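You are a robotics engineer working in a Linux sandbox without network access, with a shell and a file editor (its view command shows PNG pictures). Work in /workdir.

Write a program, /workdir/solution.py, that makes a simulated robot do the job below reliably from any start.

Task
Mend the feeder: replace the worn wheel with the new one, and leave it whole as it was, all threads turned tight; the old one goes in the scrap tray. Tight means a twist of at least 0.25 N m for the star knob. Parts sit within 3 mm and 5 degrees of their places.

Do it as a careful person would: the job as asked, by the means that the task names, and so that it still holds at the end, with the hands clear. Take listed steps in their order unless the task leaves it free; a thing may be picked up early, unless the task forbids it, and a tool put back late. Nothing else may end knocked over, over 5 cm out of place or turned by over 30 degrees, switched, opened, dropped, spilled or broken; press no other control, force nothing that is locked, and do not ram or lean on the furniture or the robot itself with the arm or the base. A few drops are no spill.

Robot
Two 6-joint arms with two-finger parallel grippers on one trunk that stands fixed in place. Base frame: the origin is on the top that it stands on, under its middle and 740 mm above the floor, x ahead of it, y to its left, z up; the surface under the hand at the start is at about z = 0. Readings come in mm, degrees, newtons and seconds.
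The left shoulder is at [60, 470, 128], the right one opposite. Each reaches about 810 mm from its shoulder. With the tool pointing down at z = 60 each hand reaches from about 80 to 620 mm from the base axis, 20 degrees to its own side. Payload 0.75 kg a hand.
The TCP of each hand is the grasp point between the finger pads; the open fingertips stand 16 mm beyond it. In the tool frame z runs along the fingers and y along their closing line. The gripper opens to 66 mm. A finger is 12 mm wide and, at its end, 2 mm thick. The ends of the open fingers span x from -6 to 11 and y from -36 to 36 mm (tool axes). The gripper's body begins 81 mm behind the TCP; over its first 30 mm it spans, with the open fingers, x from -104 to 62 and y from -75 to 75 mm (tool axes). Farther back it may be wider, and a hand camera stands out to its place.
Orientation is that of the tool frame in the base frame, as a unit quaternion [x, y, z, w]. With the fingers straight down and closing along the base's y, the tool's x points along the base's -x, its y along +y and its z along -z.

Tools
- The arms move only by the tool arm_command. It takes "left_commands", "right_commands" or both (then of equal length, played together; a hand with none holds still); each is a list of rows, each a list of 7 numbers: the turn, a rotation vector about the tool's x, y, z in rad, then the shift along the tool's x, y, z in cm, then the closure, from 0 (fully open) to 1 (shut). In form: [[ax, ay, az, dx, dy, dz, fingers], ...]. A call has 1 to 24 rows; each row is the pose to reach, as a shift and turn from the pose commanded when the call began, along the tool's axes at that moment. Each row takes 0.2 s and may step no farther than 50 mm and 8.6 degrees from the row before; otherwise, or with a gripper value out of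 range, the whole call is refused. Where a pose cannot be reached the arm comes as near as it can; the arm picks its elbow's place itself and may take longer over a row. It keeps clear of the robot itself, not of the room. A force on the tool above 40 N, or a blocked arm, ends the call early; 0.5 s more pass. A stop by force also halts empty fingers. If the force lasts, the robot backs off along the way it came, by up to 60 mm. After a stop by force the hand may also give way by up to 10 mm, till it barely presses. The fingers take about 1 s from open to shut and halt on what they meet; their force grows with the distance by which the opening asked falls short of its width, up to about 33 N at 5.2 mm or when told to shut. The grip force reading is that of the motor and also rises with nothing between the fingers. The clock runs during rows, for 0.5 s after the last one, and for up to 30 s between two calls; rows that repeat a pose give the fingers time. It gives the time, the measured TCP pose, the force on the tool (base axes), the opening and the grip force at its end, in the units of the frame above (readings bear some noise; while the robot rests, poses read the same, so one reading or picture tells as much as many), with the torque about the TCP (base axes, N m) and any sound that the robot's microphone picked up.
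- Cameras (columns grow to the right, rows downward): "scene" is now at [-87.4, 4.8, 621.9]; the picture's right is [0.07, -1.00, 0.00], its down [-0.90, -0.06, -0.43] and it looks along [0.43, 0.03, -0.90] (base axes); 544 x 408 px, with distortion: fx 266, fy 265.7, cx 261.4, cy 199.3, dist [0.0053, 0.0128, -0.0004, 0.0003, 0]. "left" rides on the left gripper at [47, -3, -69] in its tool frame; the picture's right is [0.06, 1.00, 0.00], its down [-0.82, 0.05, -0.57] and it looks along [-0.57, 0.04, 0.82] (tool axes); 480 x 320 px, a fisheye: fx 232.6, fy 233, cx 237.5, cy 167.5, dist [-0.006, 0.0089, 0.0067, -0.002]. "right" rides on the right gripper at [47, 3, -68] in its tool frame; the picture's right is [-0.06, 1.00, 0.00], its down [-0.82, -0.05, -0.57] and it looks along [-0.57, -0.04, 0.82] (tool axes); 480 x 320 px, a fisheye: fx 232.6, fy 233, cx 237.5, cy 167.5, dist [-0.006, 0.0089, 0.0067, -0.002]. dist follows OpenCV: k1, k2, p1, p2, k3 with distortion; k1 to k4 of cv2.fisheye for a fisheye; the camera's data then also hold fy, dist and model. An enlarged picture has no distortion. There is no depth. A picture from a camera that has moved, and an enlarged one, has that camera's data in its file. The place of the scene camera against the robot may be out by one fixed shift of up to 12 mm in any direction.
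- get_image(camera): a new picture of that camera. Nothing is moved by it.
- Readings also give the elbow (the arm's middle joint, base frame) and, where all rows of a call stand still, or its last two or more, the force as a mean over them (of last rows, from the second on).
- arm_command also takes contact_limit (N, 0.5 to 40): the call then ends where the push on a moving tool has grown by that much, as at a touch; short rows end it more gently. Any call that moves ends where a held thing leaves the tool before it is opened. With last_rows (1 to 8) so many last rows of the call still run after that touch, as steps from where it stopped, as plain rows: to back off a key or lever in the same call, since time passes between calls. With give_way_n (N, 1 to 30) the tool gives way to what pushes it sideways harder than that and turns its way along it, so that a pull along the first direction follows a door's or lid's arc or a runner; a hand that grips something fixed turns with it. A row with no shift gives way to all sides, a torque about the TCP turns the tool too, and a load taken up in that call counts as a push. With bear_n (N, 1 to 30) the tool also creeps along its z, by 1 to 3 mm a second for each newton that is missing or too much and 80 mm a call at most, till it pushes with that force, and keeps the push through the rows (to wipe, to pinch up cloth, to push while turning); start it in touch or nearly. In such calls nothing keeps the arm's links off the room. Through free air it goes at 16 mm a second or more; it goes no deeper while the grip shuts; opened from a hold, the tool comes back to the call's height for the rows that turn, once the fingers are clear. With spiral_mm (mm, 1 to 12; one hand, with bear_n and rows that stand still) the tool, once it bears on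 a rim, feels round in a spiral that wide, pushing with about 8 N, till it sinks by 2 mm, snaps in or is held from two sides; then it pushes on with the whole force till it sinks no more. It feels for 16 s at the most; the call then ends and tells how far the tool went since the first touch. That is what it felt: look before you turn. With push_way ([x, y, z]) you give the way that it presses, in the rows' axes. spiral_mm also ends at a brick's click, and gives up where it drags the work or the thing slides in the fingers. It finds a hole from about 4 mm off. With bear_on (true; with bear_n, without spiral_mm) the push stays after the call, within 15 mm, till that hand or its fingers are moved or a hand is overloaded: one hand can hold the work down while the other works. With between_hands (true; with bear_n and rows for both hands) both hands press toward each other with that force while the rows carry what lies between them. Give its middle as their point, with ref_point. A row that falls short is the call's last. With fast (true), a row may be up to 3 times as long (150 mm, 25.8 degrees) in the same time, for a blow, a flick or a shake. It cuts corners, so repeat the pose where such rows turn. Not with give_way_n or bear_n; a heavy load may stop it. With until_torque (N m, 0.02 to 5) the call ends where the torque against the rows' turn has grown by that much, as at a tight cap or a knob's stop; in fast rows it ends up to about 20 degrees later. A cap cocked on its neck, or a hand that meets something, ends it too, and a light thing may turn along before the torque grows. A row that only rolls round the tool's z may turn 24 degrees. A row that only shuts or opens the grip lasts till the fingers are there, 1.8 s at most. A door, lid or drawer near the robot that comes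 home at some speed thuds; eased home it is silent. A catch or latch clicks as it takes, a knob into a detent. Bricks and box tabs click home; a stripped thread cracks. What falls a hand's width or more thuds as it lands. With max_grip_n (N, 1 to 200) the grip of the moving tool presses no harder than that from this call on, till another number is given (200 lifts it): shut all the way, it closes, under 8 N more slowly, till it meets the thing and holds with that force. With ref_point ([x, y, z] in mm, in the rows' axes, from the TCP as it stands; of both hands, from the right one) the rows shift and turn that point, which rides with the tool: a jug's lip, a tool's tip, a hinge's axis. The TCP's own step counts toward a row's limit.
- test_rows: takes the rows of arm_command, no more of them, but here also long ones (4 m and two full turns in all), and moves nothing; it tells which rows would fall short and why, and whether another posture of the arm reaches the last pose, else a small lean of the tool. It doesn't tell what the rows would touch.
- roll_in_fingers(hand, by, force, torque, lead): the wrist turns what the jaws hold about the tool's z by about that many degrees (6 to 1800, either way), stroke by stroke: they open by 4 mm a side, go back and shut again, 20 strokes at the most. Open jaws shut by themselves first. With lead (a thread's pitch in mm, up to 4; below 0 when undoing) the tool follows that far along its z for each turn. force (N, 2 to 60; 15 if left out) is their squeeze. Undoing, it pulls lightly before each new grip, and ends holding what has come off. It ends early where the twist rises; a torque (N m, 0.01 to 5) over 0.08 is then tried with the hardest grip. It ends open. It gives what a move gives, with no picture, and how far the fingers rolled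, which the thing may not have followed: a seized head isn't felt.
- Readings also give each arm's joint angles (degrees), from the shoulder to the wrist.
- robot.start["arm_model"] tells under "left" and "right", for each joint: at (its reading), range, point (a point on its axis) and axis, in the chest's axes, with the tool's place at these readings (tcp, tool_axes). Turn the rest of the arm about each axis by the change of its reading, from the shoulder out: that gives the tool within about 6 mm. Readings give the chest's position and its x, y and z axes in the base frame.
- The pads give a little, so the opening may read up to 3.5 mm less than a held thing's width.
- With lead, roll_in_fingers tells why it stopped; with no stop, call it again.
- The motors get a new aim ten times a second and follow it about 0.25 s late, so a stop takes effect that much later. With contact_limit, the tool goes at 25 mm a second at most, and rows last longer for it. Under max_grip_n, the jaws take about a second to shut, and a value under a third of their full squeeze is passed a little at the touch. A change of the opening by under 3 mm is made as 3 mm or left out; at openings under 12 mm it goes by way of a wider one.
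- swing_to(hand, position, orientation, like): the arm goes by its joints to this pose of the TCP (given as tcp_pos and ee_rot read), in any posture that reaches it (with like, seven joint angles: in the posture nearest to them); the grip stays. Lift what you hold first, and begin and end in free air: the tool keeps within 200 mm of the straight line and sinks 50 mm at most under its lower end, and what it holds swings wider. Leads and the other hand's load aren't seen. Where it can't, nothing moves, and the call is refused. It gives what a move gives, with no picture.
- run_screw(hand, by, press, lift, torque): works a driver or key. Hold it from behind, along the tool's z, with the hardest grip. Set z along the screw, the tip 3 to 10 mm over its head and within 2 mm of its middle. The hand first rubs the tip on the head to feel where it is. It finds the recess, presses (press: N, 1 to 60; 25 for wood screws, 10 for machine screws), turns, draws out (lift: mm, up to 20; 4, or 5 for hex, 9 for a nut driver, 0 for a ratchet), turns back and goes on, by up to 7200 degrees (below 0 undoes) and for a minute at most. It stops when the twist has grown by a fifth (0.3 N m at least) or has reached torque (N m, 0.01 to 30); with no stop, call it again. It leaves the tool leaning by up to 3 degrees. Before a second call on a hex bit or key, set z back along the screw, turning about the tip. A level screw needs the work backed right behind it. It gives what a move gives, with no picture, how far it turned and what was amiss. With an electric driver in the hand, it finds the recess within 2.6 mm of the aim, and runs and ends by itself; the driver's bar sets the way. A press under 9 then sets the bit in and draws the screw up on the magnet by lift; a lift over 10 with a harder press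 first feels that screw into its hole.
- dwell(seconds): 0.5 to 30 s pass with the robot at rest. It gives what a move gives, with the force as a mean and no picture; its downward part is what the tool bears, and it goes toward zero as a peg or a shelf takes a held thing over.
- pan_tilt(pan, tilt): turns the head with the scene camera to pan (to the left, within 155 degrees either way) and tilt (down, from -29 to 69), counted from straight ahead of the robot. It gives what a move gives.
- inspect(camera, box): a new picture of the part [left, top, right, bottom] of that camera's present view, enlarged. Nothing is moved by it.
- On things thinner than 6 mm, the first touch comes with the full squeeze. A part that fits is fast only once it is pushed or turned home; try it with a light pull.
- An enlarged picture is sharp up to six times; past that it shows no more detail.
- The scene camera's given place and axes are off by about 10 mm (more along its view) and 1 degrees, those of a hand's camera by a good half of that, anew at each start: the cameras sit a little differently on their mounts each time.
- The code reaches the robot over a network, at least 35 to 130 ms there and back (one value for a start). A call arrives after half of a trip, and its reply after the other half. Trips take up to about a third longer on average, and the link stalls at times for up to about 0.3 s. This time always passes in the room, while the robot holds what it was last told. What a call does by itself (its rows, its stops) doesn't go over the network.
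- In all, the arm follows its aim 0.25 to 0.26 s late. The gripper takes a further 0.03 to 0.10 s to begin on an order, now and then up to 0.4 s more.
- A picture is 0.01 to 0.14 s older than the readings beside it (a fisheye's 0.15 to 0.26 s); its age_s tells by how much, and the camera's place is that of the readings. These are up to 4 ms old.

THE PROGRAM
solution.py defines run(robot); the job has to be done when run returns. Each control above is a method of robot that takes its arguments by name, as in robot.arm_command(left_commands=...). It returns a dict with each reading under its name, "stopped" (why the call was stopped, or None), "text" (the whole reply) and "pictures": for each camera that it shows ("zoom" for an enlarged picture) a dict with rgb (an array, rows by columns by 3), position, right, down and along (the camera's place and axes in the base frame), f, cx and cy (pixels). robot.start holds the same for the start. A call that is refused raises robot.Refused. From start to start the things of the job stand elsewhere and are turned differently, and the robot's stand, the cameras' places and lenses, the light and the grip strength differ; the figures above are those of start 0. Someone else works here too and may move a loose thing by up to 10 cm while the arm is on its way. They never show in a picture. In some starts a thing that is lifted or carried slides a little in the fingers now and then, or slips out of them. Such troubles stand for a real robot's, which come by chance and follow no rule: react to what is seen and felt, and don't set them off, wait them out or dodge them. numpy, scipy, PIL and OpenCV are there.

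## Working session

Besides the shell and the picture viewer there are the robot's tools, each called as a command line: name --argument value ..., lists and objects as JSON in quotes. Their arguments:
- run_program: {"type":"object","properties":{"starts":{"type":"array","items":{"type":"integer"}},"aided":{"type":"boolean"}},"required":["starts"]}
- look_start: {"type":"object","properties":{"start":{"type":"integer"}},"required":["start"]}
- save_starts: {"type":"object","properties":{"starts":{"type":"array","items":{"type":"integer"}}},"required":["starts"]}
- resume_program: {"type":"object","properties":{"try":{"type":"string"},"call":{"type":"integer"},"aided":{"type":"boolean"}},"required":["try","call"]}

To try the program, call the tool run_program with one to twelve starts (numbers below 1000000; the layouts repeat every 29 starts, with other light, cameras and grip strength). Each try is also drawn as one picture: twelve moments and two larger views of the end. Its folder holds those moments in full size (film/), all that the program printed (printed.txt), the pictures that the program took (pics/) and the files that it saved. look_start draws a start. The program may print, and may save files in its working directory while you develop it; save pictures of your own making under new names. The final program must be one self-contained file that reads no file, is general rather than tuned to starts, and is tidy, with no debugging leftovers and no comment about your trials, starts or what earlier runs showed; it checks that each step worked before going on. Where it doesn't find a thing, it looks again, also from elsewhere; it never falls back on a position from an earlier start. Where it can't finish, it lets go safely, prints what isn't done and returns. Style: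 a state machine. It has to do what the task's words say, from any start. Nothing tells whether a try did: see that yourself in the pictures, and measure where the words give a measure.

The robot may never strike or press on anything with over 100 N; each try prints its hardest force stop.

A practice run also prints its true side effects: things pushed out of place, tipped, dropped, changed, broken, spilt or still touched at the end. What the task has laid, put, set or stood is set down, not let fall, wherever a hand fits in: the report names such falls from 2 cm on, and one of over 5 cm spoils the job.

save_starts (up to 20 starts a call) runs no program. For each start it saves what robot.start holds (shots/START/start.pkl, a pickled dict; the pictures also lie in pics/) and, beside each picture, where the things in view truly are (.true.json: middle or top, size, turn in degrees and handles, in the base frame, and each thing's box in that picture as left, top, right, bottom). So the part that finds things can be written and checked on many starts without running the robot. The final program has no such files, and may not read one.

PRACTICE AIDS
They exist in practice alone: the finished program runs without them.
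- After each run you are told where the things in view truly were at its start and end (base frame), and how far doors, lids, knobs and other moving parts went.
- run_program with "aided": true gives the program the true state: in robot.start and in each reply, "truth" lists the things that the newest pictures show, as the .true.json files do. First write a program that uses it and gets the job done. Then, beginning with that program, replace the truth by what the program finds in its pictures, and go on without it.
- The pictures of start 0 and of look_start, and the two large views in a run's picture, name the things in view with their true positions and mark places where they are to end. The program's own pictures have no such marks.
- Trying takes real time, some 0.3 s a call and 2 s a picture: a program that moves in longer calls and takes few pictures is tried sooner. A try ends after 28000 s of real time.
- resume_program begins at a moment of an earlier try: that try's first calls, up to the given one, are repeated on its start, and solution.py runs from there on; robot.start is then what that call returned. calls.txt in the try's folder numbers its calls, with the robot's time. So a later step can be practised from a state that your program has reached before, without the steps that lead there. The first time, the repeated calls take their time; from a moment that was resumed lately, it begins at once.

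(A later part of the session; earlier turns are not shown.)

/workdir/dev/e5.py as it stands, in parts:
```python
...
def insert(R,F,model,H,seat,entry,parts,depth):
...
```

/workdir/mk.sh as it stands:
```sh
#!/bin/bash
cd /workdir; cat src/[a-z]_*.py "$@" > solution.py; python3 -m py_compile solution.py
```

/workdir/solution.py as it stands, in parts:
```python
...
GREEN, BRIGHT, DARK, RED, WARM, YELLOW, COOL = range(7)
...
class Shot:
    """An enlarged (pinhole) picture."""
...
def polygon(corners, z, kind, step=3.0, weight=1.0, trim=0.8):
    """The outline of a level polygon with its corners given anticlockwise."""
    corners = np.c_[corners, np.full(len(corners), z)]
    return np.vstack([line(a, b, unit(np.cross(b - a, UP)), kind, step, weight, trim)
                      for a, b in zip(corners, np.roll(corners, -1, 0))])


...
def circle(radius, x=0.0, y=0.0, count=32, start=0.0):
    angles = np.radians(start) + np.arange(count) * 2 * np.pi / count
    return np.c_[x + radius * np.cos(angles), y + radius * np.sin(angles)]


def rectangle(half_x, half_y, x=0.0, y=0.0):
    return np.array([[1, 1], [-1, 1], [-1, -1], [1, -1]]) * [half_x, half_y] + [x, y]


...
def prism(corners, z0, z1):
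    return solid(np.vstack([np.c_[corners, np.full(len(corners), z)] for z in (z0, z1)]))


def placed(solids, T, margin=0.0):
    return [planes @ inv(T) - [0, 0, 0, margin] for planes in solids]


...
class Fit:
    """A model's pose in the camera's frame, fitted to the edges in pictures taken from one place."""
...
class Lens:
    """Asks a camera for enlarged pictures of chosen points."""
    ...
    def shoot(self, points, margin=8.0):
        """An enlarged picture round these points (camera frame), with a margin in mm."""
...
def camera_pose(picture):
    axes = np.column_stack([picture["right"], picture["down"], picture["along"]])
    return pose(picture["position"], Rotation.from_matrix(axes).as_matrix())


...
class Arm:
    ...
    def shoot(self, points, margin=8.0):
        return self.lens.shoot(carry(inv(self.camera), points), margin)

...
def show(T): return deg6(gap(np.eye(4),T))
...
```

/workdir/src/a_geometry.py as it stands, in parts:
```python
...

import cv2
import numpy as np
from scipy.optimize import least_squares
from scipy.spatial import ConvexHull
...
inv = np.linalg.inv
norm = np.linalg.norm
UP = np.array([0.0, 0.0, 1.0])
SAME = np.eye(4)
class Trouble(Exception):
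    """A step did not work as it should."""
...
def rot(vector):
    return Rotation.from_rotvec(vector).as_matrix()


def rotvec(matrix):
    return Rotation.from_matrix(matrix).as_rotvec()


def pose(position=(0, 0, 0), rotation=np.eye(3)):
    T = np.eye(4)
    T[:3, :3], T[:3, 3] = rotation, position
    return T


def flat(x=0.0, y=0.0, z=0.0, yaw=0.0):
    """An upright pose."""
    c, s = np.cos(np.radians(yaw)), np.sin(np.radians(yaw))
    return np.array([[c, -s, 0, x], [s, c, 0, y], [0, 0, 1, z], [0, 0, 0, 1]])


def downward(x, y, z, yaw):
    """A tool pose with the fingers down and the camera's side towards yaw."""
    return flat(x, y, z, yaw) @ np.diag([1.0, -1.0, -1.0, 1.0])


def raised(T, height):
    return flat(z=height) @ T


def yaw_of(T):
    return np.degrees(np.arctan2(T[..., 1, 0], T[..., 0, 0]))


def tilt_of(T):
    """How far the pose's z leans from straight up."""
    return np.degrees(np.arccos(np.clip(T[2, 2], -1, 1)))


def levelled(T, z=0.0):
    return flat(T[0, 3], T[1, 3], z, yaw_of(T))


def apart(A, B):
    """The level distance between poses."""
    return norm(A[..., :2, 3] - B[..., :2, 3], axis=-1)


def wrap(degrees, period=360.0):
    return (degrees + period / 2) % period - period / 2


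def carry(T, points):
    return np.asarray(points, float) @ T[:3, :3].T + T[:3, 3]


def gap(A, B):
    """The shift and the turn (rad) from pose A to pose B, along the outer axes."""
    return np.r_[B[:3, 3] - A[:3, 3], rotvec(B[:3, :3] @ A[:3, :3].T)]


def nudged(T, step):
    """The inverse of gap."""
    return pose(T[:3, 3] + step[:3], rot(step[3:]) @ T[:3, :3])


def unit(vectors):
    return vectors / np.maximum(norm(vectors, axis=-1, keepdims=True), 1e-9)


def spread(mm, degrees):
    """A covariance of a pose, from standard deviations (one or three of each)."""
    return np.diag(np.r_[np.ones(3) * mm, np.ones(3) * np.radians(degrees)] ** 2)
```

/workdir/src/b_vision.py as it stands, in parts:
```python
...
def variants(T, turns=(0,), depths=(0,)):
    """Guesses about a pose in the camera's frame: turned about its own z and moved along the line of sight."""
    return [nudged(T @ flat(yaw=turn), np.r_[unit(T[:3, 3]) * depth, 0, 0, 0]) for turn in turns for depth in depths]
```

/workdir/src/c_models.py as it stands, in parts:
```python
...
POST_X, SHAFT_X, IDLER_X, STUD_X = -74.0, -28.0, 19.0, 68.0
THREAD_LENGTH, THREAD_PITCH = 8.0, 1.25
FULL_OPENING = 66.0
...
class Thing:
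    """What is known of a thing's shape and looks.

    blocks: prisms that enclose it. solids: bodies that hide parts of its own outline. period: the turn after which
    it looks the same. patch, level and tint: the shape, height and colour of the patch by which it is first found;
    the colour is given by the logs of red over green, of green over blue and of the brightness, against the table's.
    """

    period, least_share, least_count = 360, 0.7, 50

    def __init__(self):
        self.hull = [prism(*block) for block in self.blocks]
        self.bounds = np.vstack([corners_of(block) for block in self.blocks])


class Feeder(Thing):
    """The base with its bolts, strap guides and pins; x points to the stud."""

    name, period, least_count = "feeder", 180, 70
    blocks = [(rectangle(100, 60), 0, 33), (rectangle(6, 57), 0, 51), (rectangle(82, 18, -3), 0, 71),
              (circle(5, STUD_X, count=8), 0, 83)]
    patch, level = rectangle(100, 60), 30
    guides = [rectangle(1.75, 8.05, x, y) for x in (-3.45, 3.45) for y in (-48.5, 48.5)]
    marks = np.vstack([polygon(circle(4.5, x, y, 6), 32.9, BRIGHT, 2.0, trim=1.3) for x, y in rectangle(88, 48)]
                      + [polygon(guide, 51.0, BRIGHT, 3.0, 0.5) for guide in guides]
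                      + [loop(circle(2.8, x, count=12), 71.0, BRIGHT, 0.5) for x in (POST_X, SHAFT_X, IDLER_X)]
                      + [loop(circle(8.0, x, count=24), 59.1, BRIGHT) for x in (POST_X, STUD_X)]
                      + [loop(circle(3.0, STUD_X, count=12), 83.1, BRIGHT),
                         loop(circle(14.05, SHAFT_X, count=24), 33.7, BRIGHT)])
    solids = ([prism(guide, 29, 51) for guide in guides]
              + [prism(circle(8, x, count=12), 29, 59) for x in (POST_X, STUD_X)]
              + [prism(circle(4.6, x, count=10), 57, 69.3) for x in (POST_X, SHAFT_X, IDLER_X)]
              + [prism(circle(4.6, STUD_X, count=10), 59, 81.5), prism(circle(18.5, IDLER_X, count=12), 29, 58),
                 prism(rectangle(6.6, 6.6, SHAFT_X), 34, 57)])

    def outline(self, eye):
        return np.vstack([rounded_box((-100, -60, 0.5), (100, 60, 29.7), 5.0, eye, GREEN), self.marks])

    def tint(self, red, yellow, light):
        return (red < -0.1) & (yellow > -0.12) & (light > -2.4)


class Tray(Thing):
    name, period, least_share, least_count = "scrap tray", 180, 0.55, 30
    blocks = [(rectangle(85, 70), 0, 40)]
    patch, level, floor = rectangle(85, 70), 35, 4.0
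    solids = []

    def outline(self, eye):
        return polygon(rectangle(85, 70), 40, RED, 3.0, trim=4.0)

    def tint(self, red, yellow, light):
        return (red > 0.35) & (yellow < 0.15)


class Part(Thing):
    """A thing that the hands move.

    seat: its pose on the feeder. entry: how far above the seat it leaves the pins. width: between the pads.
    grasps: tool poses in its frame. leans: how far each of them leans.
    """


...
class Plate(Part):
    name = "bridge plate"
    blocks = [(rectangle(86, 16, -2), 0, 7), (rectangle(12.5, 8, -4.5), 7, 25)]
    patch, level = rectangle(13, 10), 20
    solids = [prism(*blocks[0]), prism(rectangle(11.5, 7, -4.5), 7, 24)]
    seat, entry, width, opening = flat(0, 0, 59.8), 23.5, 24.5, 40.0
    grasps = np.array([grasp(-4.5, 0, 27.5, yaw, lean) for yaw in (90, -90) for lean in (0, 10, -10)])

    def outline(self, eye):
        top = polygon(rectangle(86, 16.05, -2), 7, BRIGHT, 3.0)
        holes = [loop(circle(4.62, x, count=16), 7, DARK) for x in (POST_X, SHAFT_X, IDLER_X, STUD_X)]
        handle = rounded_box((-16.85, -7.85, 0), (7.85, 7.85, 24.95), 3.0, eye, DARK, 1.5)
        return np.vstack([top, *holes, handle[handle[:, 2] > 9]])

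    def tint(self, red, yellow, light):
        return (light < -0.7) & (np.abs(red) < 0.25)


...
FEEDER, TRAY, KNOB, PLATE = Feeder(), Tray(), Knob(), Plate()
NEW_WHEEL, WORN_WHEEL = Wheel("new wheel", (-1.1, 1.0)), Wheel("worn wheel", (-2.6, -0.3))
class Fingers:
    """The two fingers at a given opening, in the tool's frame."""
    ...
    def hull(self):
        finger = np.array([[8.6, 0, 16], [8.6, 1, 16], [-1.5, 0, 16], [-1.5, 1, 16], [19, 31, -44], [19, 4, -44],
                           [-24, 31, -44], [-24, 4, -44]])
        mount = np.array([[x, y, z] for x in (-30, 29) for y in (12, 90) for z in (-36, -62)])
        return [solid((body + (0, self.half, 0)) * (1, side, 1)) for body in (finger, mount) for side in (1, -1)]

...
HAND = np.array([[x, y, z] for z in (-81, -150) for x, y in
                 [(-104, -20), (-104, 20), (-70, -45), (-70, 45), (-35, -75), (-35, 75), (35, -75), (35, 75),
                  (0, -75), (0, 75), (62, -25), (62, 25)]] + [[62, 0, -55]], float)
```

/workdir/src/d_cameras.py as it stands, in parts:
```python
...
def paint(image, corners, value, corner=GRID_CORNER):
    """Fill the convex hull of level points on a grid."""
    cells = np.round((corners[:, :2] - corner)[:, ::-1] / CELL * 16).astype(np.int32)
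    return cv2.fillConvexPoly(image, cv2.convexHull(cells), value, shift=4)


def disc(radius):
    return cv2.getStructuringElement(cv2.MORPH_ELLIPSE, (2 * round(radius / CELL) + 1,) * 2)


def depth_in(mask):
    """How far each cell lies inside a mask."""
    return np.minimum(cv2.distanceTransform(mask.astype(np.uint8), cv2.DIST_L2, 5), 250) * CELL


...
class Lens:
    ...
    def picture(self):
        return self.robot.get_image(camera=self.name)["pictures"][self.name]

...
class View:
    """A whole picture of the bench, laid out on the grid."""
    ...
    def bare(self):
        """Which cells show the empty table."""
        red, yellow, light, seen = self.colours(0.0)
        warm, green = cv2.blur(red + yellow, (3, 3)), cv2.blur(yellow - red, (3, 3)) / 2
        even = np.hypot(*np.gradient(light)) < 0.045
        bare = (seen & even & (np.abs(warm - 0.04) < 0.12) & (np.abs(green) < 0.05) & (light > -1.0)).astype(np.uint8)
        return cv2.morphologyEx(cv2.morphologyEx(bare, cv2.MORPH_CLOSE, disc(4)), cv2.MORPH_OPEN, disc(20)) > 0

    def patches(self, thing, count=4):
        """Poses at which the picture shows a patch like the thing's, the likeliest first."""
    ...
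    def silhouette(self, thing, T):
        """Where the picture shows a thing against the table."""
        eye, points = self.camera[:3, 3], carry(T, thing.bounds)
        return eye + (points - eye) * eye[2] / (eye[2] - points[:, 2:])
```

View /tmp/m1.png

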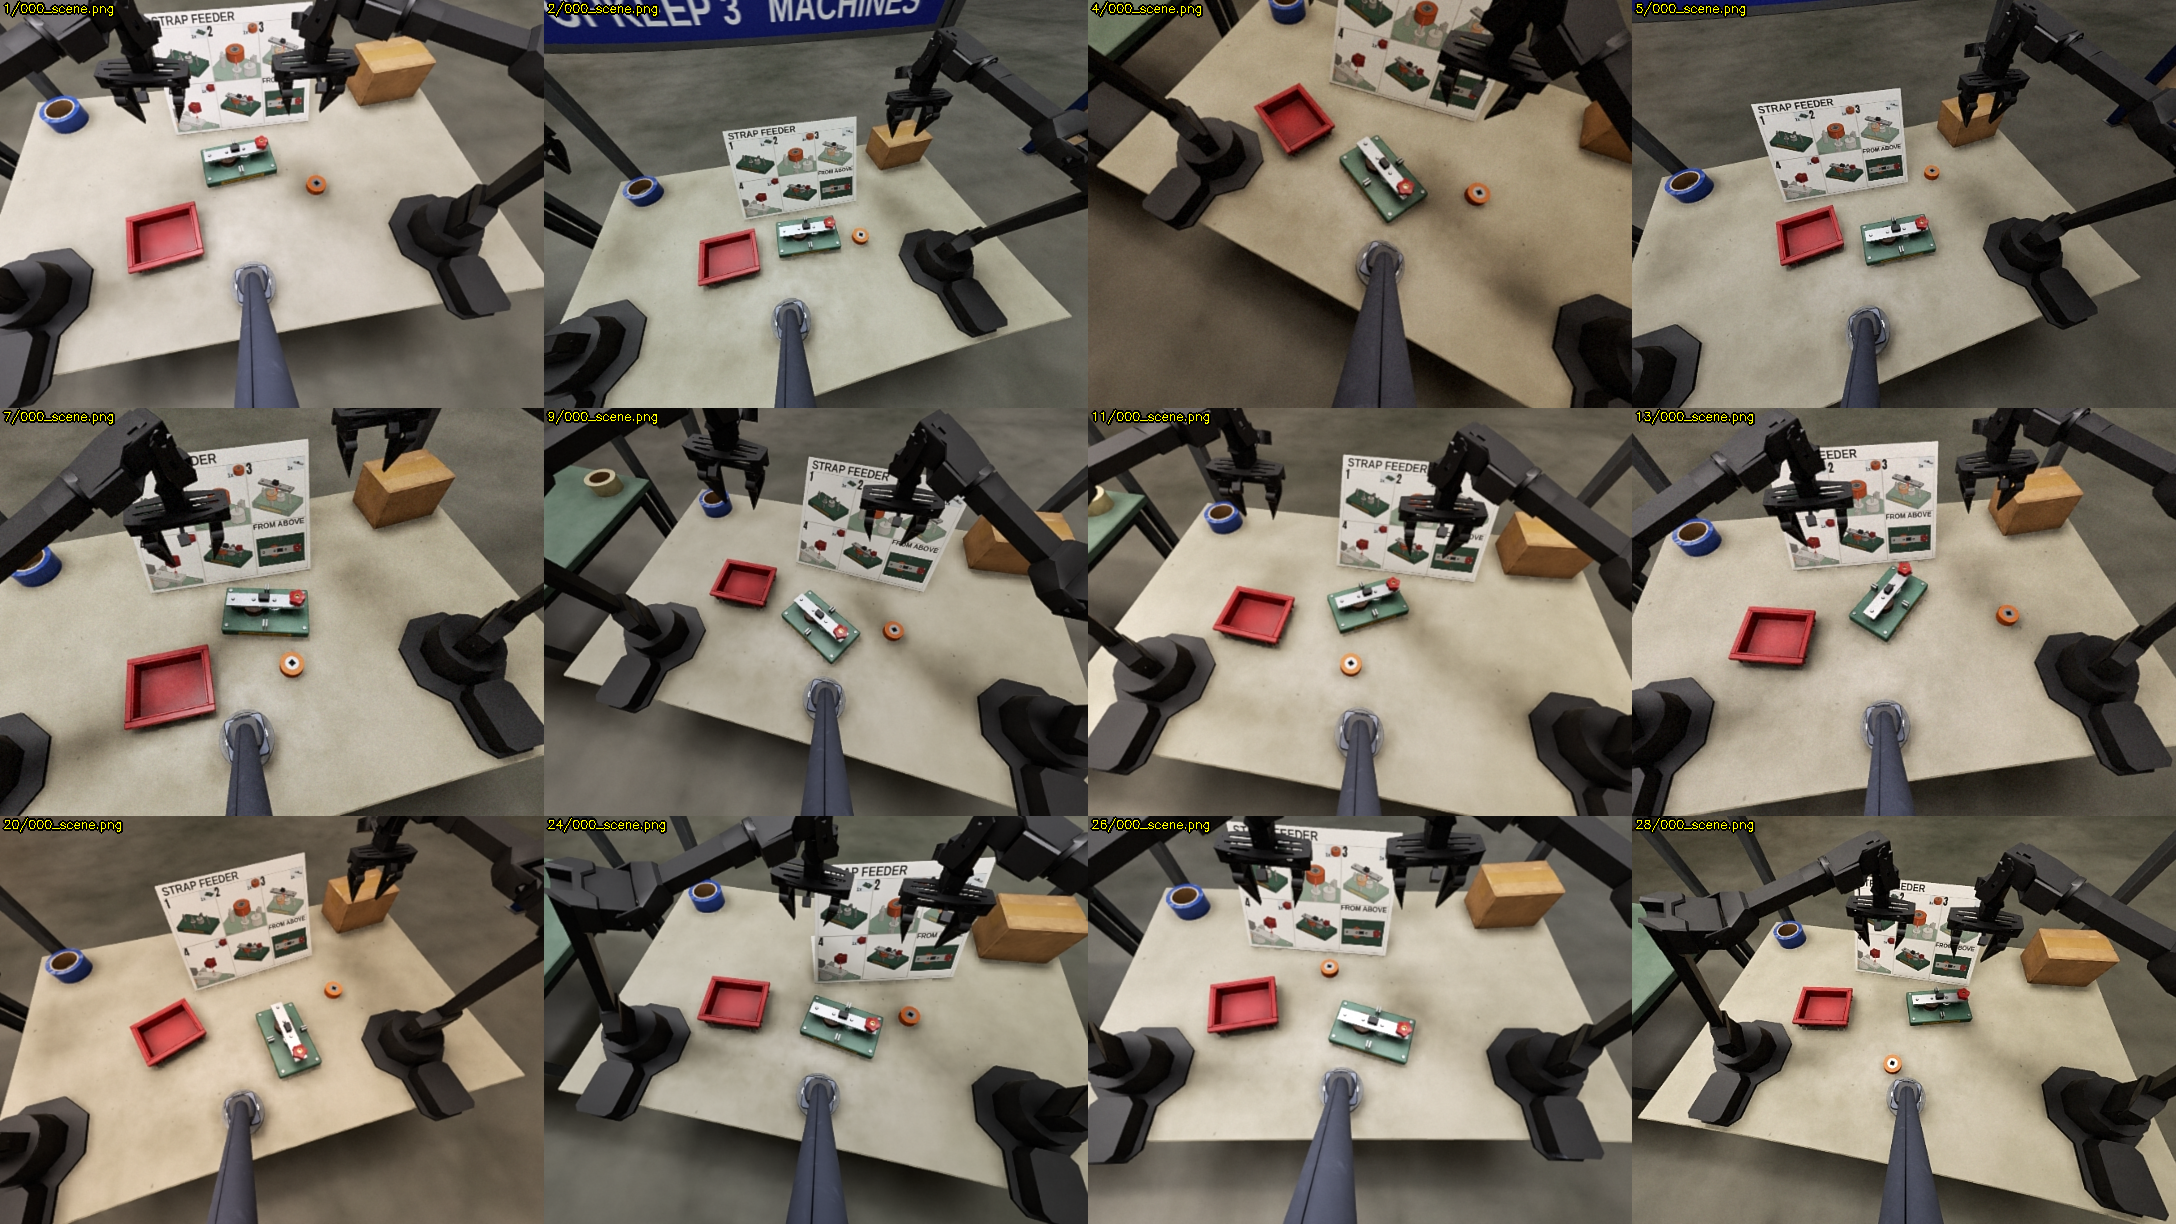

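```bash
cd /workdir; python3 - <<'E'
import re
p='src/a_geometry.py'; s=open(p).read()
s=s.replace('''import cv2
import numpy as np
''','''from collections import Counter
from enum import Enum

import cv2
import numpy as np
''')
s=s.replace('''def carry(T, points):
    return np.asarray(points, float) @ T[:3, :3].T + T[:3, 3]
''','''def carry(T, points):
    """Points of a frame, in the outer frame; for one pose or an array of them."""
    return np.asarray(points, float) @ np.swapaxes(T[..., :3, :3], -1, -2) + T[..., None, :3, 3]
''')
s=s.replace('''def tilt_of(T):
    """How far the pose's z leans from straight up."""
    return np.degrees(np.arccos(np.clip(T[2, 2], -1, 1)))
''','''def tilt_of(T):
    """How far the pose's z leans from straight up."""
    return np.degrees(np.arccos(np.clip(T[..., 2, 2], -1, 1)))
''')
s+='''

def turned(covariance, T):
    """A pose's covariance along the axes of T, from that along the outer axes."""
    turn = np.kron(np.eye(2), T[:3, :3].T)
    return turn @ covariance @ turn.T


def excess(value, free, scale):
    """A cost that is nil up to free and one at scale beyond it."""
    return (np.maximum(value - free, 0) / scale) ** 2


def cheapest(costs):
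    return np.unravel_index(np.argmin(costs), np.shape(costs))
'''
open(p,'w').write(s)

p='src/c_models.py'; s=open(p).read()
s=s.replace('''    period, least_share, least_count = 360, 0.7, 50

    def __init__(self):
        self.hull = [prism(*block) for block in self.blocks]
        self.bounds = np.vstack([corners_of(block) for block in self.blocks])
''','''    period, twins, least_share, least_count = 360, [SAME], 0.7, 50

    def __init__(self):
        self.hull = [prism(*block) for block in self.blocks]
        self.bounds = np.vstack([corners_of(block) for block in self.blocks])
        self.radius = norm(self.bounds[:, :2], axis=1).max()
        self.foot = polygon(self.blocks[0][0], 0, DARK, 15.0, trim=0.0)[:, :3]
''')
s=s.replace('''    it looks the same. patch,''','''    it looks the same. twins: poses in which it looks nearly the same. patch,''')
s=s.replace('''    blocks = [(rectangle(100, 60), 0, 33), (rectangle(6, 57), 0, 51), (rectangle(82, 18, -3), 0, 71),
              (circle(5, STUD_X, count=8), 0, 83)]
''','''    blocks = ([(rectangle(100, 60), 0, 30), (circle(18.5, IDLER_X, count=12), 30, 58)]
              + [(rectangle(5.2, 8, 0, y), 30, 51) for y in (-48.5, 48.5)]
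              + [(circle(8, x, count=8), 30, 59) for x in (POST_X, STUD_X)]
              + [(circle(4, x, count=8), 30, 70) for x in (POST_X, SHAFT_X, IDLER_X)]
              + [(circle(4, STUD_X, count=8), 59, 83)])
''')
s=s.replace('''    blocks = [(rectangle(85, 70), 0, 40)]
''','''    blocks = ([(rectangle(85, 70), 0, 0.1)] + [(rectangle(5, 70, x), 0, 40) for x in (-80, 80)]
              + [(rectangle(85, 5, 0, y), 0, 40) for y in (-65, 65)])
''')
s=s.replace('''    seat: its pose on the feeder. entry: how far above the seat it leaves the pins. width: between the pads.
    grasps: tool poses in its frame. leans: how far each of them leans.
''','''    seat: its pose on the feeder. entry: how far above the seat it leaves the pins. width: between the pads.
    opening: of the fingers round it. grasps: tool poses in its frame.
''')
s=s.replace('''    name = "bridge plate"
''','''    name, twins = "bridge plate", [SAME, flat(-4, 0, 0, 180)]
''')
s=s.replace("flat(0, 0, 59.8), 23.5, 24.5, 40.0","flat(0, 0, 59.8), 23.5, 24.5, 35.0")
open(p,'w').write(s)
E
cat > src/e_arm.py <<'E'


# ---------------------------------------------------------------- an arm

JOINTS = [0, 1, 3, 4, 5, 6]
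LEVER = np.array([1, 1, 1, 200, 200, 200])
IN_DEGREES = np.r_[np.ones(3), np.degrees(np.ones(3))]
WRIST_TO_TCP, FULL_STRETCH = 200.0, 600.0
FINE, FAIR = np.array([0.6, 0.6, 1.5, 0.6, 0.6, 0.7]), np.array([1.2, 1.2, 1.5, 1.2, 1.2, 3.0])


def bridged(poses, mm=48.0):
    """The poses after the first, with more in between where a step is too long for one row."""
    rows = []
    for a, b in zip(poses, poses[1:]):
        way = gap(a, b)
        count = int(np.ceil(max(norm(way[:3]) / mm, np.degrees(norm(way[3:])) / 8.3, 1)))
        rows += [nudged(a, way * k / count) for k in range(1, count + 1)]
    return rows


class Chain:
    """The kinematics of an arm."""

    def __init__(self, model, chest):
        self.at = np.radians(model["at"])[JOINTS]
        self.points, self.axes = np.array(model["point"])[JOINTS] + chest, unit(np.array(model["axis"])[JOINTS])
        self.home = pose(np.add(model["tcp"], chest), Rotation.from_matrix(np.transpose(model["tool_axes"])).as_matrix())
        self.shoulder = self.points[1]

    def forward(self, q):
        """The tool's pose and the Jacobian."""
        T, axes, points = np.eye(4), [], []
        for axis, point, R in zip(self.axes, self.points, rot(self.axes * (q - self.at)[:, None])):
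            axes.append(T[:3, :3] @ axis)
            points.append(T[:3, :3] @ point + T[:3, 3])
            T = T @ pose(point - R @ point, R)
        T = T @ self.home
        return T, np.vstack([np.cross(axes, T[:3, 3] - np.array(points)).T, np.transpose(axes)])

    def inverse(self, T, q):
        for _ in range(25):
            reached, jacobian = self.forward(q)
            miss = gap(reached, T) * LEVER
            if norm(miss) < 0.01:
                break
            weighted = jacobian * LEVER[:, None]
            step = np.linalg.solve(weighted.T @ weighted + 4 * np.eye(6), weighted.T @ miss)
            q = q + step * min(1.0, 0.4 / np.abs(step).max())
        return q

    def wrist(self, T):
        """From the shoulder to the wrist."""
        return T[..., :3, 3] - WRIST_TO_TCP * T[..., :3, 2] - self.shoulder

    def roll_of(self, T):
        """The last joint's angle for a tool that points down; at zero its camera's side faces the shoulder."""
        wrist = self.wrist(T)
        return wrap(np.degrees(np.arctan2(-wrist[..., 1], -wrist[..., 0])) - yaw_of(T))

    def within_reach(self, T):
        wrist = self.wrist(T)
        return pose(T[:3, 3] - unit(wrist) * max(0.0, norm(wrist) - FULL_STRETCH), T[:3, :3])

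    def strain(self, T):
        """A cost for tool poses that stretch, fold or twist the arm."""
        wrist, roll = self.wrist(T), np.abs(self.roll_of(T))
        stretch = norm(wrist, axis=-1)
        return (excess(stretch, 400, 400) + excess(stretch, 565, 28) + excess(stretch, 592, 6)
                + excess(-norm(wrist[..., :2], axis=-1), -220, 90)
                + excess(roll, 0, 500) + excess(roll, 125, 40) + excess(roll, 160, 5))

    def arc(self, start, goal, bow):
        """Poses from start to goal, bowed sideways by so many mm, with the last joint inside its range."""
        way = goal[:3, 3] - start[:3, 3]
        rolls = self.roll_of(start), self.roll_of(goal)
        leans = [rotvec((inv(downward(0, 0, 0, yaw_of(T))) @ T)[:3, :3]) for T in (start, goal)]
        poses = []
        for t in np.linspace(0, 1, int(max(norm(way) / 25, abs(rolls[1] - rolls[0]) / 7)) + 2):
            position = start[:3, 3] + t * way + 4 * t * (1 - t) * bow * unit(np.cross(UP, way))
            lean, yaw = pose(rotation=rot(leans[0] + t * (leans[1] - leans[0]))), 0.0
            for _ in range(6):
                yaw += wrap(self.roll_of(downward(*position, yaw) @ lean) - rolls[0] - t * (rolls[1] - rolls[0]))
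            poses.append(downward(*position, yaw) @ lean)
        return np.array(poses)


class Arm:
    """One arm with its gripper and camera. Poses are true ones: the readings as corrected by pictures."""

    def __init__(self, robot, side):
        self.robot, self.side = robot, side
        self.chain = Chain(robot.start["arm_model"][side], robot.start["chest position"])
        self.lens = Lens(robot, side)
        self.rest = downward(self.chain.shoulder[0] + 180, self.chain.shoulder[1] * 1.02, 230, 180)
        self.closure, self.load, self.held = 0.0, None, SAME
        self.parked = self.calibrated = self.aim_known = False
        # A joint comes to rest short of its command: by its sag, and by its dead band against its motion.
        self.sag, self.band = np.radians([0, -1.1, -0.5, 0, 0, 0]), np.radians([0.3, 0.7, 0.55, 0.22, 0.25, 0.4])
        self.lag_doubt = np.array([np.diag([band / 2, band / 3]) ** 2 for band in self.band])
        self.drags = {1: [6.0], -1: [4.0]}
        # What separates the true pose from the read one: joint zeros, the base's place, a local rest.
        self.error = np.zeros(16)
        self.doubt = np.diag(np.r_[np.radians([0.8, 0.8, 0.8, 2.5, 2.5, 3.5]), 15, 15, 4, 0.026, np.zeros(6)] ** 2)
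        self.read = None
        self.note(robot.start)
        self.aim = self.chain.forward(self.q + self.sag)[0]
        self.mount = inv(self.read) @ camera_pose(robot.start["pictures"][side])

    # -- readings and their correction

    def note(self, reply):
        read = pose(reply[self.side + "_tcp_pos"], Rotation.from_quat(reply[self.side + "_ee_rot"]).as_matrix())
        if self.read is not None:
            self.doubt[10:, 10:] += spread(0.1, 0.03) * (norm(gap(self.read, read) * IN_DEGREES) + 1)
        self.read = read
        self.q = self.chain.inverse(read, np.radians(reply[self.side + "_joint angles"])[JOINTS])
        self.opening = reply[self.side + "_finger_gap"]
        self.force, self.torque = np.array(reply[self.side + "_force"]), np.array(reply[self.side + "_torque"])

    def error_terms(self, q):
        T, jacobian = self.chain.forward(q)
        base = np.c_[np.eye(6)[:, :3], np.r_[np.cross(UP, T[:3, 3] - (200, 0, 0)), UP]]
        return np.c_[jacobian, base, np.eye(6)]

    @property
    def tool(self):
        return nudged(self.read, self.error_terms(self.q) @ self.error)

    @property
    def camera(self):
        return self.tool @ self.mount

    def lever_terms(self, T):
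        """How the error terms show at a pose, were it to ride with the tool."""
        shift = np.eye(6)
        shift[:3, 3:] = np.cross(T[:3, 3] - self.tool[:3, 3], np.eye(3))
        return shift @ self.error_terms(self.q)

    def doubt_at(self, T):
        """The covariance with which the camera places a thing that stands at T."""
        return self.lever_terms(T) @ self.doubt @ self.lever_terms(T).T

    def correct(self, fit, known, axes=slice(None)):
        """Learn from a thing that the fit shows and that is known to stand at a pose, along these axes."""
        before = self.error
        for _ in range(2):
            seen = self.camera @ fit.T
            H = self.lever_terms(seen)[axes]
            gain = self.doubt @ H.T @ inv(H @ self.doubt @ H.T + turned(fit.cov, inv(self.camera))[axes][:, axes])
            self.error = before + gain @ (gap(seen, known)[axes] + H @ (self.error - before))
        self.doubt = self.doubt - gain @ H @ self.doubt

    def joints_for(self, T, q):
        """The joint readings near q at which the tool truly stands at T, or as near as it reaches."""
        for _ in range(3):
            q = self.chain.inverse(self.chain.within_reach(nudged(T, -self.error_terms(q) @ self.error)), q)
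        return q

    def miss(self, goal):
        """What is left to go (mm and degrees) for the load, or else for the tool."""
        return gap(self.tool @ self.held, goal) * IN_DEGREES

    # -- commands

    def play(self, aims, **options):
        """Command a list of poses, one a row. Returns whether a limit among the options ended it."""
        for first in range(0, len(aims), 20):
            steps = inv(self.aim) @ aims[first:first + 20]
            rows = np.c_[rotvec(steps[:, :3, :3]), steps[:, :3, 3] / 10, np.full(len(steps), self.closure)]
            reply = self.robot.arm_command(**{self.side + "_commands": rows.tolist()}, **options)
            self.note(reply)
            self.aim, self.parked = self.aim @ steps[-1], False
            if reply["stopped"]:
                self.aim, self.aim_known = self.chain.forward(self.q + self.sag)[0], False
                if options and "torque" in reply["stopped"]:
                    return True
                raise Trouble(reply["stopped"])
        return False

    def regain_aim(self):
        """Make the commanded pose known again after a stop. To be done in free air."""
        if not self.aim_known:
            angles = np.insert(np.degrees(self.q), 2, 0.0)
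            self.note(self.robot.swing_to(hand=self.side, position=self.aim[:3, 3].tolist(), like=angles.tolist(),
                                          orientation=Rotation.from_matrix(self.aim[:3, :3]).as_quat().tolist()))
            self.aim_known = True

    @property
    def lag(self):
        return self.chain.inverse(self.aim, self.q) - self.q

    def command(self, joints):
        """Command these sets of joint angles in turn, and wait at the last."""
        aims = bridged([self.aim] + [self.chain.forward(q)[0] for q in joints])
        self.play(aims + aims[-1:])

    def learn_lag(self, moved):
        """Update the sag and the dead band of the joints that have just moved in free air."""
        self.lag_doubt[:, 0, 0] += (self.band * 0.05) ** 2 + (self.sag * norm(moved[1:3]) * 0.5) ** 2
        for j, (lag, way, doubt) in enumerate(zip(self.lag, np.sign(moved), self.lag_doubt)):
            if abs(moved[j]) > np.radians(0.4):
                terms = np.array([1.0, way])
                gain = doubt @ terms / (terms @ doubt @ terms + np.radians(0.12) ** 2)
                change = gain * (lag - self.sag[j] - way * self.band[j])
                self.sag[j], self.band[j] = self.sag[j] + change[0], max(self.band[j] + change[1], 0.001)
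                doubt -= np.outer(gain, terms @ doubt)

    # -- motion

    def follow(self, poses):
        """Go through tool poses, one a row, allowing for the joints' sag and friction."""
        joints, aims, lead, run = [self.q], [], np.clip((self.lag - self.sag) / self.band, -1, 1), np.zeros(6)
        for T in poses:
            joints.append(self.joints_for(T, joints[-1]))
            step = joints[-1] - joints[-2]
            lead, run = np.clip(lead + step / np.radians(0.1), -1, 1), step + run * (run * step > 0)
            aims.append(joints[-1] + self.sag + self.band * lead)
        self.command(aims)
        self.learn_lag(run + self.q - joints[-1])

    def move(self, goal, mm=10.0):
        """Bring the load, or else the tool, to a pose in a straight line, by rows of at most so many mm."""
        self.follow(bridged([self.tool, goal @ inv(self.held)], mm))

    def creep(self, goal, tolerance):
        """One small step to a pose, by those joints whose part in it matters for the tolerance."""
        need, lag = self.joints_for(goal @ inv(self.held), self.q) - self.q, self.lag
        effect = norm(self.chain.forward(self.q)[1] * (IN_DEGREES / tolerance)[:, None], axis=0)
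        need = need * (np.abs(need) * effect > 0.3)
        edge = self.sag + 0.7 * self.band * np.sign(need)
        self.command([self.q + np.where((edge - lag) * need > 0, edge, lag) + 0.8 * need])

    def settle(self, goal, tolerance, tries=8):
        """Close in on a pose, against the joints' friction, till it is within the tolerance."""
        for _ in range(tries):
            if norm(self.miss(goal) / tolerance) < 1:
                return
            before = self.q
            self.creep(goal, tolerance)
            self.learn_lag(self.q - before)

    def slide(self, goal, push, mm=3.0):
        """Go up or down to a pose by feel, pushing so many newtons beyond the friction. Returns what is left."""
        way = 1 if self.miss(goal)[2] > 0 else -1
        left, drags = way * self.miss(goal)[2], self.drags[way]
        for _ in range(int(left / mm) * 2 + 12):
            if left < 0.8:
                break
            self.creep(raised(goal, -way * max(0.0, left - mm)), FINE * (2, 2, 1, 1.5, 1.5, 1.5))
            before, left = left, way * self.miss(goal)[2]
            beyond = -way * self.force[2] - np.median(drags[-5:])
            if before - left > mm / 2 and beyond < push + 8:
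                drags.append(-way * self.force[2])
            elif beyond > push:
                break
        return left

    def wiggle(self, degrees):
        """Stir with the wrist, keeping the push."""
        centre = self.q + self.lag
        turns = np.linspace(0, 4 * np.pi, 17)
        stir = np.c_[np.zeros((17, 3)), np.cos(turns), np.sin(turns), 2.5 * np.sin(turns * 1.5)] * np.radians(degrees)
        self.command([*(centre + stir), centre])

    def relax(self):
        """Stop pushing."""
        self.command([self.q + np.clip(self.lag, self.sag - 0.6 * self.band, self.sag + 0.6 * self.band)])

    def roll(self, degrees, step=22.0, **options):
        """Turn about the tool's axis, anticlockwise as seen from above."""
        turns = np.linspace(0, degrees, int(np.ceil(abs(degrees) / step)) + 1)[1:]
        return self.play([self.aim @ flat(yaw=-turn) for turn in turns], **options)

    def grip(self, opening):
        """Set the fingers' opening (0 shuts them) and wait for them."""
        closure = 1 - opening / FULL_OPENING
        if closure != self.closure:
            self.closure = closure
            self.play([self.aim])

    def holds(self, part):
        return self.closure == 1 and abs(self.opening - part.width) < 5

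    # -- its shape

    def skin(self):
        """Points on the fingers and under the load, in the tool's frame."""
        points = Fingers(self.opening).skin()
        return np.vstack([points, carry(self.held, self.load.foot)]) if self.load else points

    def blockers(self, thing):
        """What of the hand and its load may hide a thing, in the camera's frame."""
        solids = placed(Fingers(self.opening).hull(), inv(self.mount), 1.0)
        if self.load not in (None, thing):
            solids += placed(self.load.hull, inv(self.mount) @ self.held, 2.0)
        return solids
E
cat > src/f_bench.py <<'E'


# ---------------------------------------------------------------- the bench

def looked_up(image, points):
    """The values of a grid, or of a stack of grids 10 mm apart, at points."""
    cells = np.clip(np.round((points[..., :2] - GRID_CORNER) / CELL), 0, np.subtract(GRID_SHAPE, 1)).astype(int)
    levels = (np.clip((points[..., 2] - 4) // 10, 0, len(image) - 1).astype(int),) if image.ndim == 3 else ()
    return image[(*levels, cells[..., 0], cells[..., 1])]


class Room:
    """The free space over the bench, for judging tool poses."""

    def __init__(self, heights):
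        self.free = np.array([depth_in(heights <= z) - depth_in(heights > z) for z in range(0, 280, 10)])

    def clearance(self, poses, points):
        return looked_up(self.free, carry(poses, points)).min(-1)

    def crowding(self, tools, skin):
        """A cost for tool poses that bring the fingers or the hand close to something."""
        return excess(-self.clearance(tools, skin), -14, 9) + excess(-self.clearance(tools, HAND), -45, 30)

    def effort(self, arm, part, tools):
        """A cost for working on a part from these tool poses."""
        return (arm.chain.strain(raised(tools, part.entry + 25)) + excess(180 - tilt_of(tools), 0, 25)
                + self.crowding(tools, Fingers(part.opening).skin()))


class Bench:
    """Where the things stand, and what room they leave."""

    def __init__(self, arms):
        self.poses, self.seated = {}, {KNOB, PLATE, WORN_WHEEL}
        self.bare, self.clutter = np.zeros(GRID_SHAPE, bool), np.zeros(GRID_SHAPE, np.float32)
        self.robot = np.zeros(GRID_SHAPE, np.float32)
        for radius, height, centre in [(25, 300, (0, 0))] + [(60, 200, arm.chain.shoulder[:2]) for arm in arms]:
            paint(self.robot, circle(radius, *centre), height)

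    def things(self):
        """The poses of all things whose place is known."""
        seated = {part: self.poses[FEEDER] @ part.seat for part in self.seated} if FEEDER in self.poses else {}
        return {**self.poses, **seated}

    def forget(self, thing):
        self.poses.pop(thing, None)
        self.seated.discard(thing)

    def in_tray(self, T):
        return TRAY in self.poses and np.all(np.abs((inv(self.poses[TRAY]) @ T)[:2, 3]) < (75, 60))

    def floor(self, T):
        return TRAY.floor if self.in_tray(T) else 0.0

    # -- seeing

    def sight(self, lens, camera, thing, T, doubt, blockers=()):
        """Fit a thing that is expected at pose T, with this covariance, to a new enlarged picture."""
        expected, deviation = inv(camera) @ T, np.sqrt(doubt.diagonal())
        search = np.clip(2.5 * deviation[:2].max(), 4.0, 32.0)
        step = np.degrees(5 / thing.radius)
        count = int(min(thing.period / 2, 2 * np.degrees(deviation[5])) / step + 0.4)
        depths = (0, -15, 15) if deviation[2] > 0.04 * norm(expected[:3, 3]) else (0,)
        others = {other: P for other, P in self.things().items() if other is not thing and apart(P, T) < 220}

        def hiding(seen):
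            rides = {other: seen @ other.seat for other in self.seated if thing is FEEDER}
            return [*blockers] + [planes for other, P in others.items()
                                  for planes in placed(other.hull, rides.get(other, inv(camera) @ P), 1.5)]

        shot = lens.shoot(carry(expected, thing.bounds), search)
        guesses = variants(expected, step * np.arange(-count, count + 1), depths)
        seen = best_fit(thing, shot, guesses, turned(doubt, camera), hiding(expected), search).T
        fits = [Fit(thing, shot, seen @ twin, seen @ twin, spread(20, 5), hiding(seen), 1.5 if twin is SAME else 3.0)
                for twin in thing.twins]
        return max(fits, key=lambda fit: fit.share)

    def find(self, view, thing):
        """Look for a thing where it last stood and at the patches of its colour. Returns whether it was found."""
        last = self.poses.get(thing)
        others = [P for other, P in self.things().items() if other is not thing and isinstance(other, Part)]
        cover = depth_in(~view.bare())
        places = [(T, 4 if thing.period == 180 else 180) for T in view.patches(thing)
                  if looked_up(cover, T[:3, 3]) < thing.radius + 50]
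        for T, swing in ([] if last is None else [(last, 5)]) + places:
            T = levelled(T, self.floor(T) if isinstance(thing, Part) else 0.0)
            fit = self.sight(view.lens, view.camera, thing, T, spread((10, 10, 8), (1, 1, swing)), view.blockers)
            seen = view.camera @ fit.T
            eye, ray = view.camera[:3, 3], seen[:3, 3] - view.camera[:3, 3]
            found = flat(*(eye + ray * (T[2, 3] - eye[2]) / ray[2]), yaw_of(seen))
            taken = isinstance(thing, Part) and any(apart(found, P) < 25 for P in others)
            if fit.good and tilt_of(seen) < 12 and not taken:
                self.poses[thing] = self.feeder_way(view, found, last) if thing is FEEDER else found
                return True
        return False

    def feeder_way(self, view, T, last):
        """The feeder's pose with its ends told apart: as before, or else by the knob."""
        if last is None:
            doubt = spread((3, 3, 4), (1, 1, 40))
            shares = [self.sight(view.lens, view.camera, KNOB, T @ flat(yaw=turn) @ KNOB.seat, doubt).share
                      for turn in (0, 180)]
            return T @ flat(yaw=180 * np.argmax(shares))
        T = T @ flat(yaw=180 * (abs(wrap(yaw_of(T) - yaw_of(last))) > 90))
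        return last if apart(T, last) < 4 and abs(wrap(yaw_of(T) - yaw_of(last))) < 2 else T

    def map_clutter(self, view):
        """Take all that is neither table nor a known thing to rise steeply from its edge."""
        self.bare, known = view.bare(), np.zeros(GRID_SHAPE, np.uint8)
        for thing, T in self.things().items():
            paint(known, view.silhouette(thing, T), 1)
        unknown = (~self.bare & ~cv2.dilate(known, disc(28)).astype(bool)).astype(np.uint8)
        self.clutter = 2.5 * depth_in(cv2.morphologyEx(unknown, cv2.MORPH_OPEN, disc(10)))

    # -- planning

    def heights(self, without=None):
        """How high the known things stand."""
        heights = np.zeros(GRID_SHAPE, np.float32)
        blocks = [corners for thing, T in self.things().items() if thing is not without
                  for corners in (carry(T, corners_of(block)) for block in thing.blocks)]
        for corners in sorted(blocks, key=lambda corners: corners[:, 2].max()):
            paint(heights, corners, float(np.floor(corners[:, 2].max())))
        return heights

    def room(self, without=None):
        return Room(np.max([self.heights(without), self.clutter, self.robot], 0))

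    def route(self, arm, goal):
        """Tool poses that lead to a goal: over the known things, and round the tall ones."""
        start, skin, room = arm.tool, arm.skin(), self.room()
        under = cv2.dilate(self.heights(), disc(28)) + (18 if arm.calibrated else 30)
        routes = []
        for bow in np.array([0, 1, -1, 2, -2]) * min(50.0, apart(start, goal) / 5):
            poses = arm.chain.arc(start, goal, bow)
            points = carry(poses, skin)
            need = (looked_up(under, points) - points[..., 2]).max(1)
            poses[:, 2, 3] += np.maximum(need - apart(poses[:, None], poses), 0).max(1)
            cost = room.crowding(poses, skin) + arm.chain.strain(poses)
            routes.append((cost.max() + cost.mean() + abs(bow) / 300, poses))
        poses = min(routes, key=lambda route: route[0])[1]
        return bridged([start, poses[0]], 15.0) + list(poses[1:]) + bridged([poses[-1], goal], 10.0)

    def spots(self, radius):
        """Places on the bare table that leave this much room."""
        places = GRID[::4, ::4][depth_in(self.bare & (self.heights() == 0))[::4, ::4] > radius]
        return places[(places[:, 0] > 60) & (places[:, 0] < 450) & (np.abs(places[:, 1]) < 420)]

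    def spot_for(self, arm, taker=None):
        """Where the arm had best set its load down: in reach of the taker, or else out of the way."""
        part, room = arm.load, self.room()
        places = self.spots(part.foot[:, 1].max() + 8)
        if not len(places):
            raise Trouble("no free place on the table")
        poses = np.array([flat(*place) for place in places])[:, None] @ [flat(yaw=yaw) for yaw in range(0, 360, 20)]
        rim = np.minimum(looked_up(depth_in(self.bare), carry(poses, part.foot)).min(-1), room.clearance(poses, part.foot))
        cost = (room.effort(arm, part, poses @ inv(arm.held)) + excess(-rim, -60, 50) + excess(-rim, -15, 5)
                + apart(poses, arm.tool) / 800)
        if taker:
            cost += room.effort(taker, part, poses[:, :1] @ part.grasps).min(1)[:, None]
        else:
            cost += excess(-np.abs(poses[..., 1, 3]), -150, 200)
        return poses[cheapest(cost)]
E
cat > src/g_job.py <<'E'


# ---------------------------------------------------------------- handling the parts

class Hands:
    """The two arms at work on the bench. One works at a time, while the other is parked."""

    def __init__(self, robot):
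        self.arms = [Arm(robot, "right"), Arm(robot, "left")]
        self.bench = Bench(self.arms)

    @property
    def feeder(self):
        return self.bench.poses[FEEDER]

    def travel(self, arm, goal):
        """Take the load, or else the tool, to a pose."""
        if not arm.aim_known:
            arm.move(raised(arm.tool @ arm.held, max(0.0, 135 - arm.tool[2, 3])))
            arm.regain_aim()
        arm.follow(self.bench.route(arm, goal @ inv(arm.held)))

    def park(self, arm):
        if not arm.parked:
            self.travel(arm, arm.rest)
            arm.parked = True

    def ready(self, arm):
        """Clear the way for an arm, and see that its camera's place is known."""
        for other in self.arms:
            if other is not arm:
                self.park(other)
        if not arm.calibrated:
            self.calibrate(arm)

    # -- looking

    def calibrate(self, arm):
        """Find the camera's place on the hand from the look of the open fingers against the bare table."""
        places = self.bench.spots(20)
        backs = np.array([[downward(*place, 100, yaw) for yaw in range(0, 360, 45)] for place in places])
        tools = backs @ flat(70)
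        cost = (arm.chain.strain(tools) + self.bench.room().crowding(tools, arm.skin())
                + excess(-looked_up(depth_in(self.bench.bare), backs[..., :3, 3]), -120, 80))
        arm.grip(FULL_OPENING)
        for _ in range(4):
            best = cheapest(cost)
            self.travel(arm, tools[best])
            fingers, nominal, doubt = Fingers(arm.opening), inv(arm.mount), spread(6, 0.6)
            shot = arm.lens.shoot(carry(nominal, [[0, -48, 0], [0, 48, 0], [9, 0, 16], [-15, 0, -10]]), 12)
            seen = best_fit(fingers, shot, variants(nominal, depths=(0, -8, 8)), doubt, [], 14).T
            seen = pose(seen[:3, 3], nominal[:3, :3])
            fit = Fit(fingers, shot, seen, seen, doubt, [], 1.5)
            if fit.good:
                arm.mount, arm.calibrated = inv(fit.T), True
                return
            cost += apart(backs, backs[best]) < 60
        raise Trouble(f"the {arm.side} camera does not show its fingers clearly")

    def sight(self, arm, thing, T, slacks):
        """Fit a thing near pose T by the hand's camera, searching more widely each time. Returns None if in vain."""
        for slack in slacks:
            doubt = slack if thing is arm.load else slack + arm.doubt_at(T)
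            fit = self.bench.sight(arm.lens, arm.camera, thing, T, doubt, arm.blockers(thing))
            if fit.good:
                return fit
        return None

    def see_feeder(self, arm):
        """Correct the arm by the look of the feeder."""
        fit = self.sight(arm, FEEDER, self.feeder, [spread(1, 0.5), spread(10, 3)])
        if fit is None:
            raise Trouble("the feeder is not where it was")
        arm.correct(fit, self.feeder)

    def see_seated(self, arm, part, height=0.0):
        """The pose, in the feeder's frame, of a part that is expected so high above its seat; None if not seen."""
        swing = 40 if part is KNOB else 2
        fit = self.sight(arm, part, self.feeder @ raised(part.seat, height),
                         [spread(1, (1, 1, swing)), spread((4, 4, 10), (3, 3, swing))])
        return fit and inv(self.feeder) @ arm.camera @ fit.T

    def see_loose(self, arm, thing, slack):
        """Place a thing that stands on the bench by the hand's camera, and correct the arm's height and lean by it."""
        T = self.bench.poses[thing]
        fit = self.sight(arm, thing, T, [spread((mm, mm, 1), (1, 1, turn)) for mm, turn in (slack, (14, 30))])
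        if fit is None:
            self.bench.forget(thing)
            raise Trouble(f"the {thing.name} is not where it was")
        arm.correct(fit, levelled(arm.camera @ fit.T, T[2, 3]), [2, 3, 4])
        self.bench.poses[thing] = levelled(arm.camera @ fit.T, T[2, 3])

    def see_load(self, arm):
        """Measure how the load sits in the fingers."""
        if not arm.holds(arm.load):
            raise Trouble(f"the {arm.load.name} has left the fingers")
        fit = self.sight(arm, arm.load, arm.tool @ arm.held, [spread(2, (3, 3, 6)), spread(6, (10, 10, 30))])
        if fit is None:
            raise Trouble(f"the {arm.load.name} has shifted in the fingers")
        arm.held = arm.mount @ fit.T

    # -- taking

    def efforts(self, arm, part, poses):
        """The cost of each of the part's grasps, at the best of these poses."""
        return self.bench.room(part).effort(arm, part, np.array(poses)[:, None] @ part.grasps).min(0)

    def fetch(self, part, onward):
        """Take a part up with the arm that suits what comes next, which onward gives as a cost for each arm.

        Where no grasp suits both ends, the part is first passed on by way of the table.
        """
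        onward = np.array([cost + np.zeros(len(part.grasps)) for cost in onward])
        for relays in range(3):
            here = np.array([self.efforts(arm, part, [self.bench.things()[part]]) for arm in self.arms])
            if relays == 2 or (here + onward).min() < here.min() + onward.min() + 1.5:
                break
            giver, taker = self.arms[cheapest(here)[0]], self.arms[cheapest(onward)[0]]
            self.pick(giver, part, 0.0)
            self.set_down(giver, self.bench.spot_for(giver, taker))
        index = cheapest(here + onward)[0]
        self.pick(self.arms[index], part, onward[index])
        return self.arms[index]

    def pick(self, arm, part, onward):
        """Look at a part from above, then from close by, grip it and lift it clear."""
        self.ready(arm)
        arm.grip(part.opening)
        turning = 0.0
        for height, slack in ((70, (8, 8)), (34, (2, 3))):
            T = self.bench.things()[part]
            choice = part.grasps[np.argmin(self.efforts(arm, part, [T]) + onward + turning)]
            self.travel(arm, raised(T @ choice, height))
            if part in self.bench.seated:
                self.see_feeder(arm)
            else:
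                self.see_loose(arm, part, slack)
            turning = excess(np.abs(wrap(yaw_of(self.bench.things()[part] @ part.grasps) - yaw_of(arm.tool))), 0, 60)
        goal = self.bench.things()[part] @ choice
        if norm(gap(arm.chain.within_reach(goal), goal)) > 10:
            raise Trouble(f"the {part.name} is out of reach")
        arm.move(raised(goal, 26))
        arm.settle(raised(goal, 26), FAIR * (1, 1, 3, 1, 1, 0.5))
        if arm.slide(goal, push=8, mm=6.0) > 2.5:
            raise Trouble(f"the fingers met something beside the {part.name}")
        arm.settle(goal, FAIR, tries=4)
        arm.grip(0)
        if not arm.holds(part):
            raise Trouble(f"the fingers missed the {part.name}")
        if not self.lift(arm, part.entry + 8 if part in self.bench.seated else 12):
            raise Trouble(f"the {part.name} does not come up")
        self.take_over(arm, part, inv(choice))

    def lift(self, arm, height):
        """Draw the hand straight up, stirring where its part sticks. Returns whether it came up."""
        goal = raised(arm.tool @ arm.held, height)
        for stir in (0.5, 1.0, 1.5):
            if arm.slide(goal, push=16, mm=4.0) < 6:
                return True
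            arm.wiggle(stir)
        arm.relax()
        return False

    def take_over(self, arm, part, held):
        self.bench.forget(part)
        arm.load, arm.held = part, held
        self.see_load(arm)

    # -- putting

    def let_go(self, arm, opening):
        arm.relax()
        arm.load, arm.held = None, SAME
        arm.grip(opening)

    def set_down(self, arm, target):
        """Stand the load on the table or in the tray, by feel."""
        part = arm.load
        self.travel(arm, raised(target, 22))
        self.see_load(arm)
        arm.move(raised(target, 18))
        arm.slide(raised(target, -15), push=5)
        T = arm.tool @ arm.held
        if abs(T[2, 3] - target[2, 3]) > 10:
            arm.move(raised(T, 20))
            raise Trouble(f"the {part.name} found no ground where it was to stand")
        self.let_go(arm, min(part.opening, part.width + 11))
        self.bench.poses[part] = levelled(T, target[2, 3])
        arm.move(raised(arm.tool, 45))
        self.see_loose(arm, part, (4, 5))

    def put_on(self, arm, goal, entry, leeway):
        """Line the load up by sight and lower it over the pins, to within the leeway of a pose on the feeder."""
        part, hover = arm.load, raised(goal, entry + 4)
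        above = raised(goal, entry + 16)
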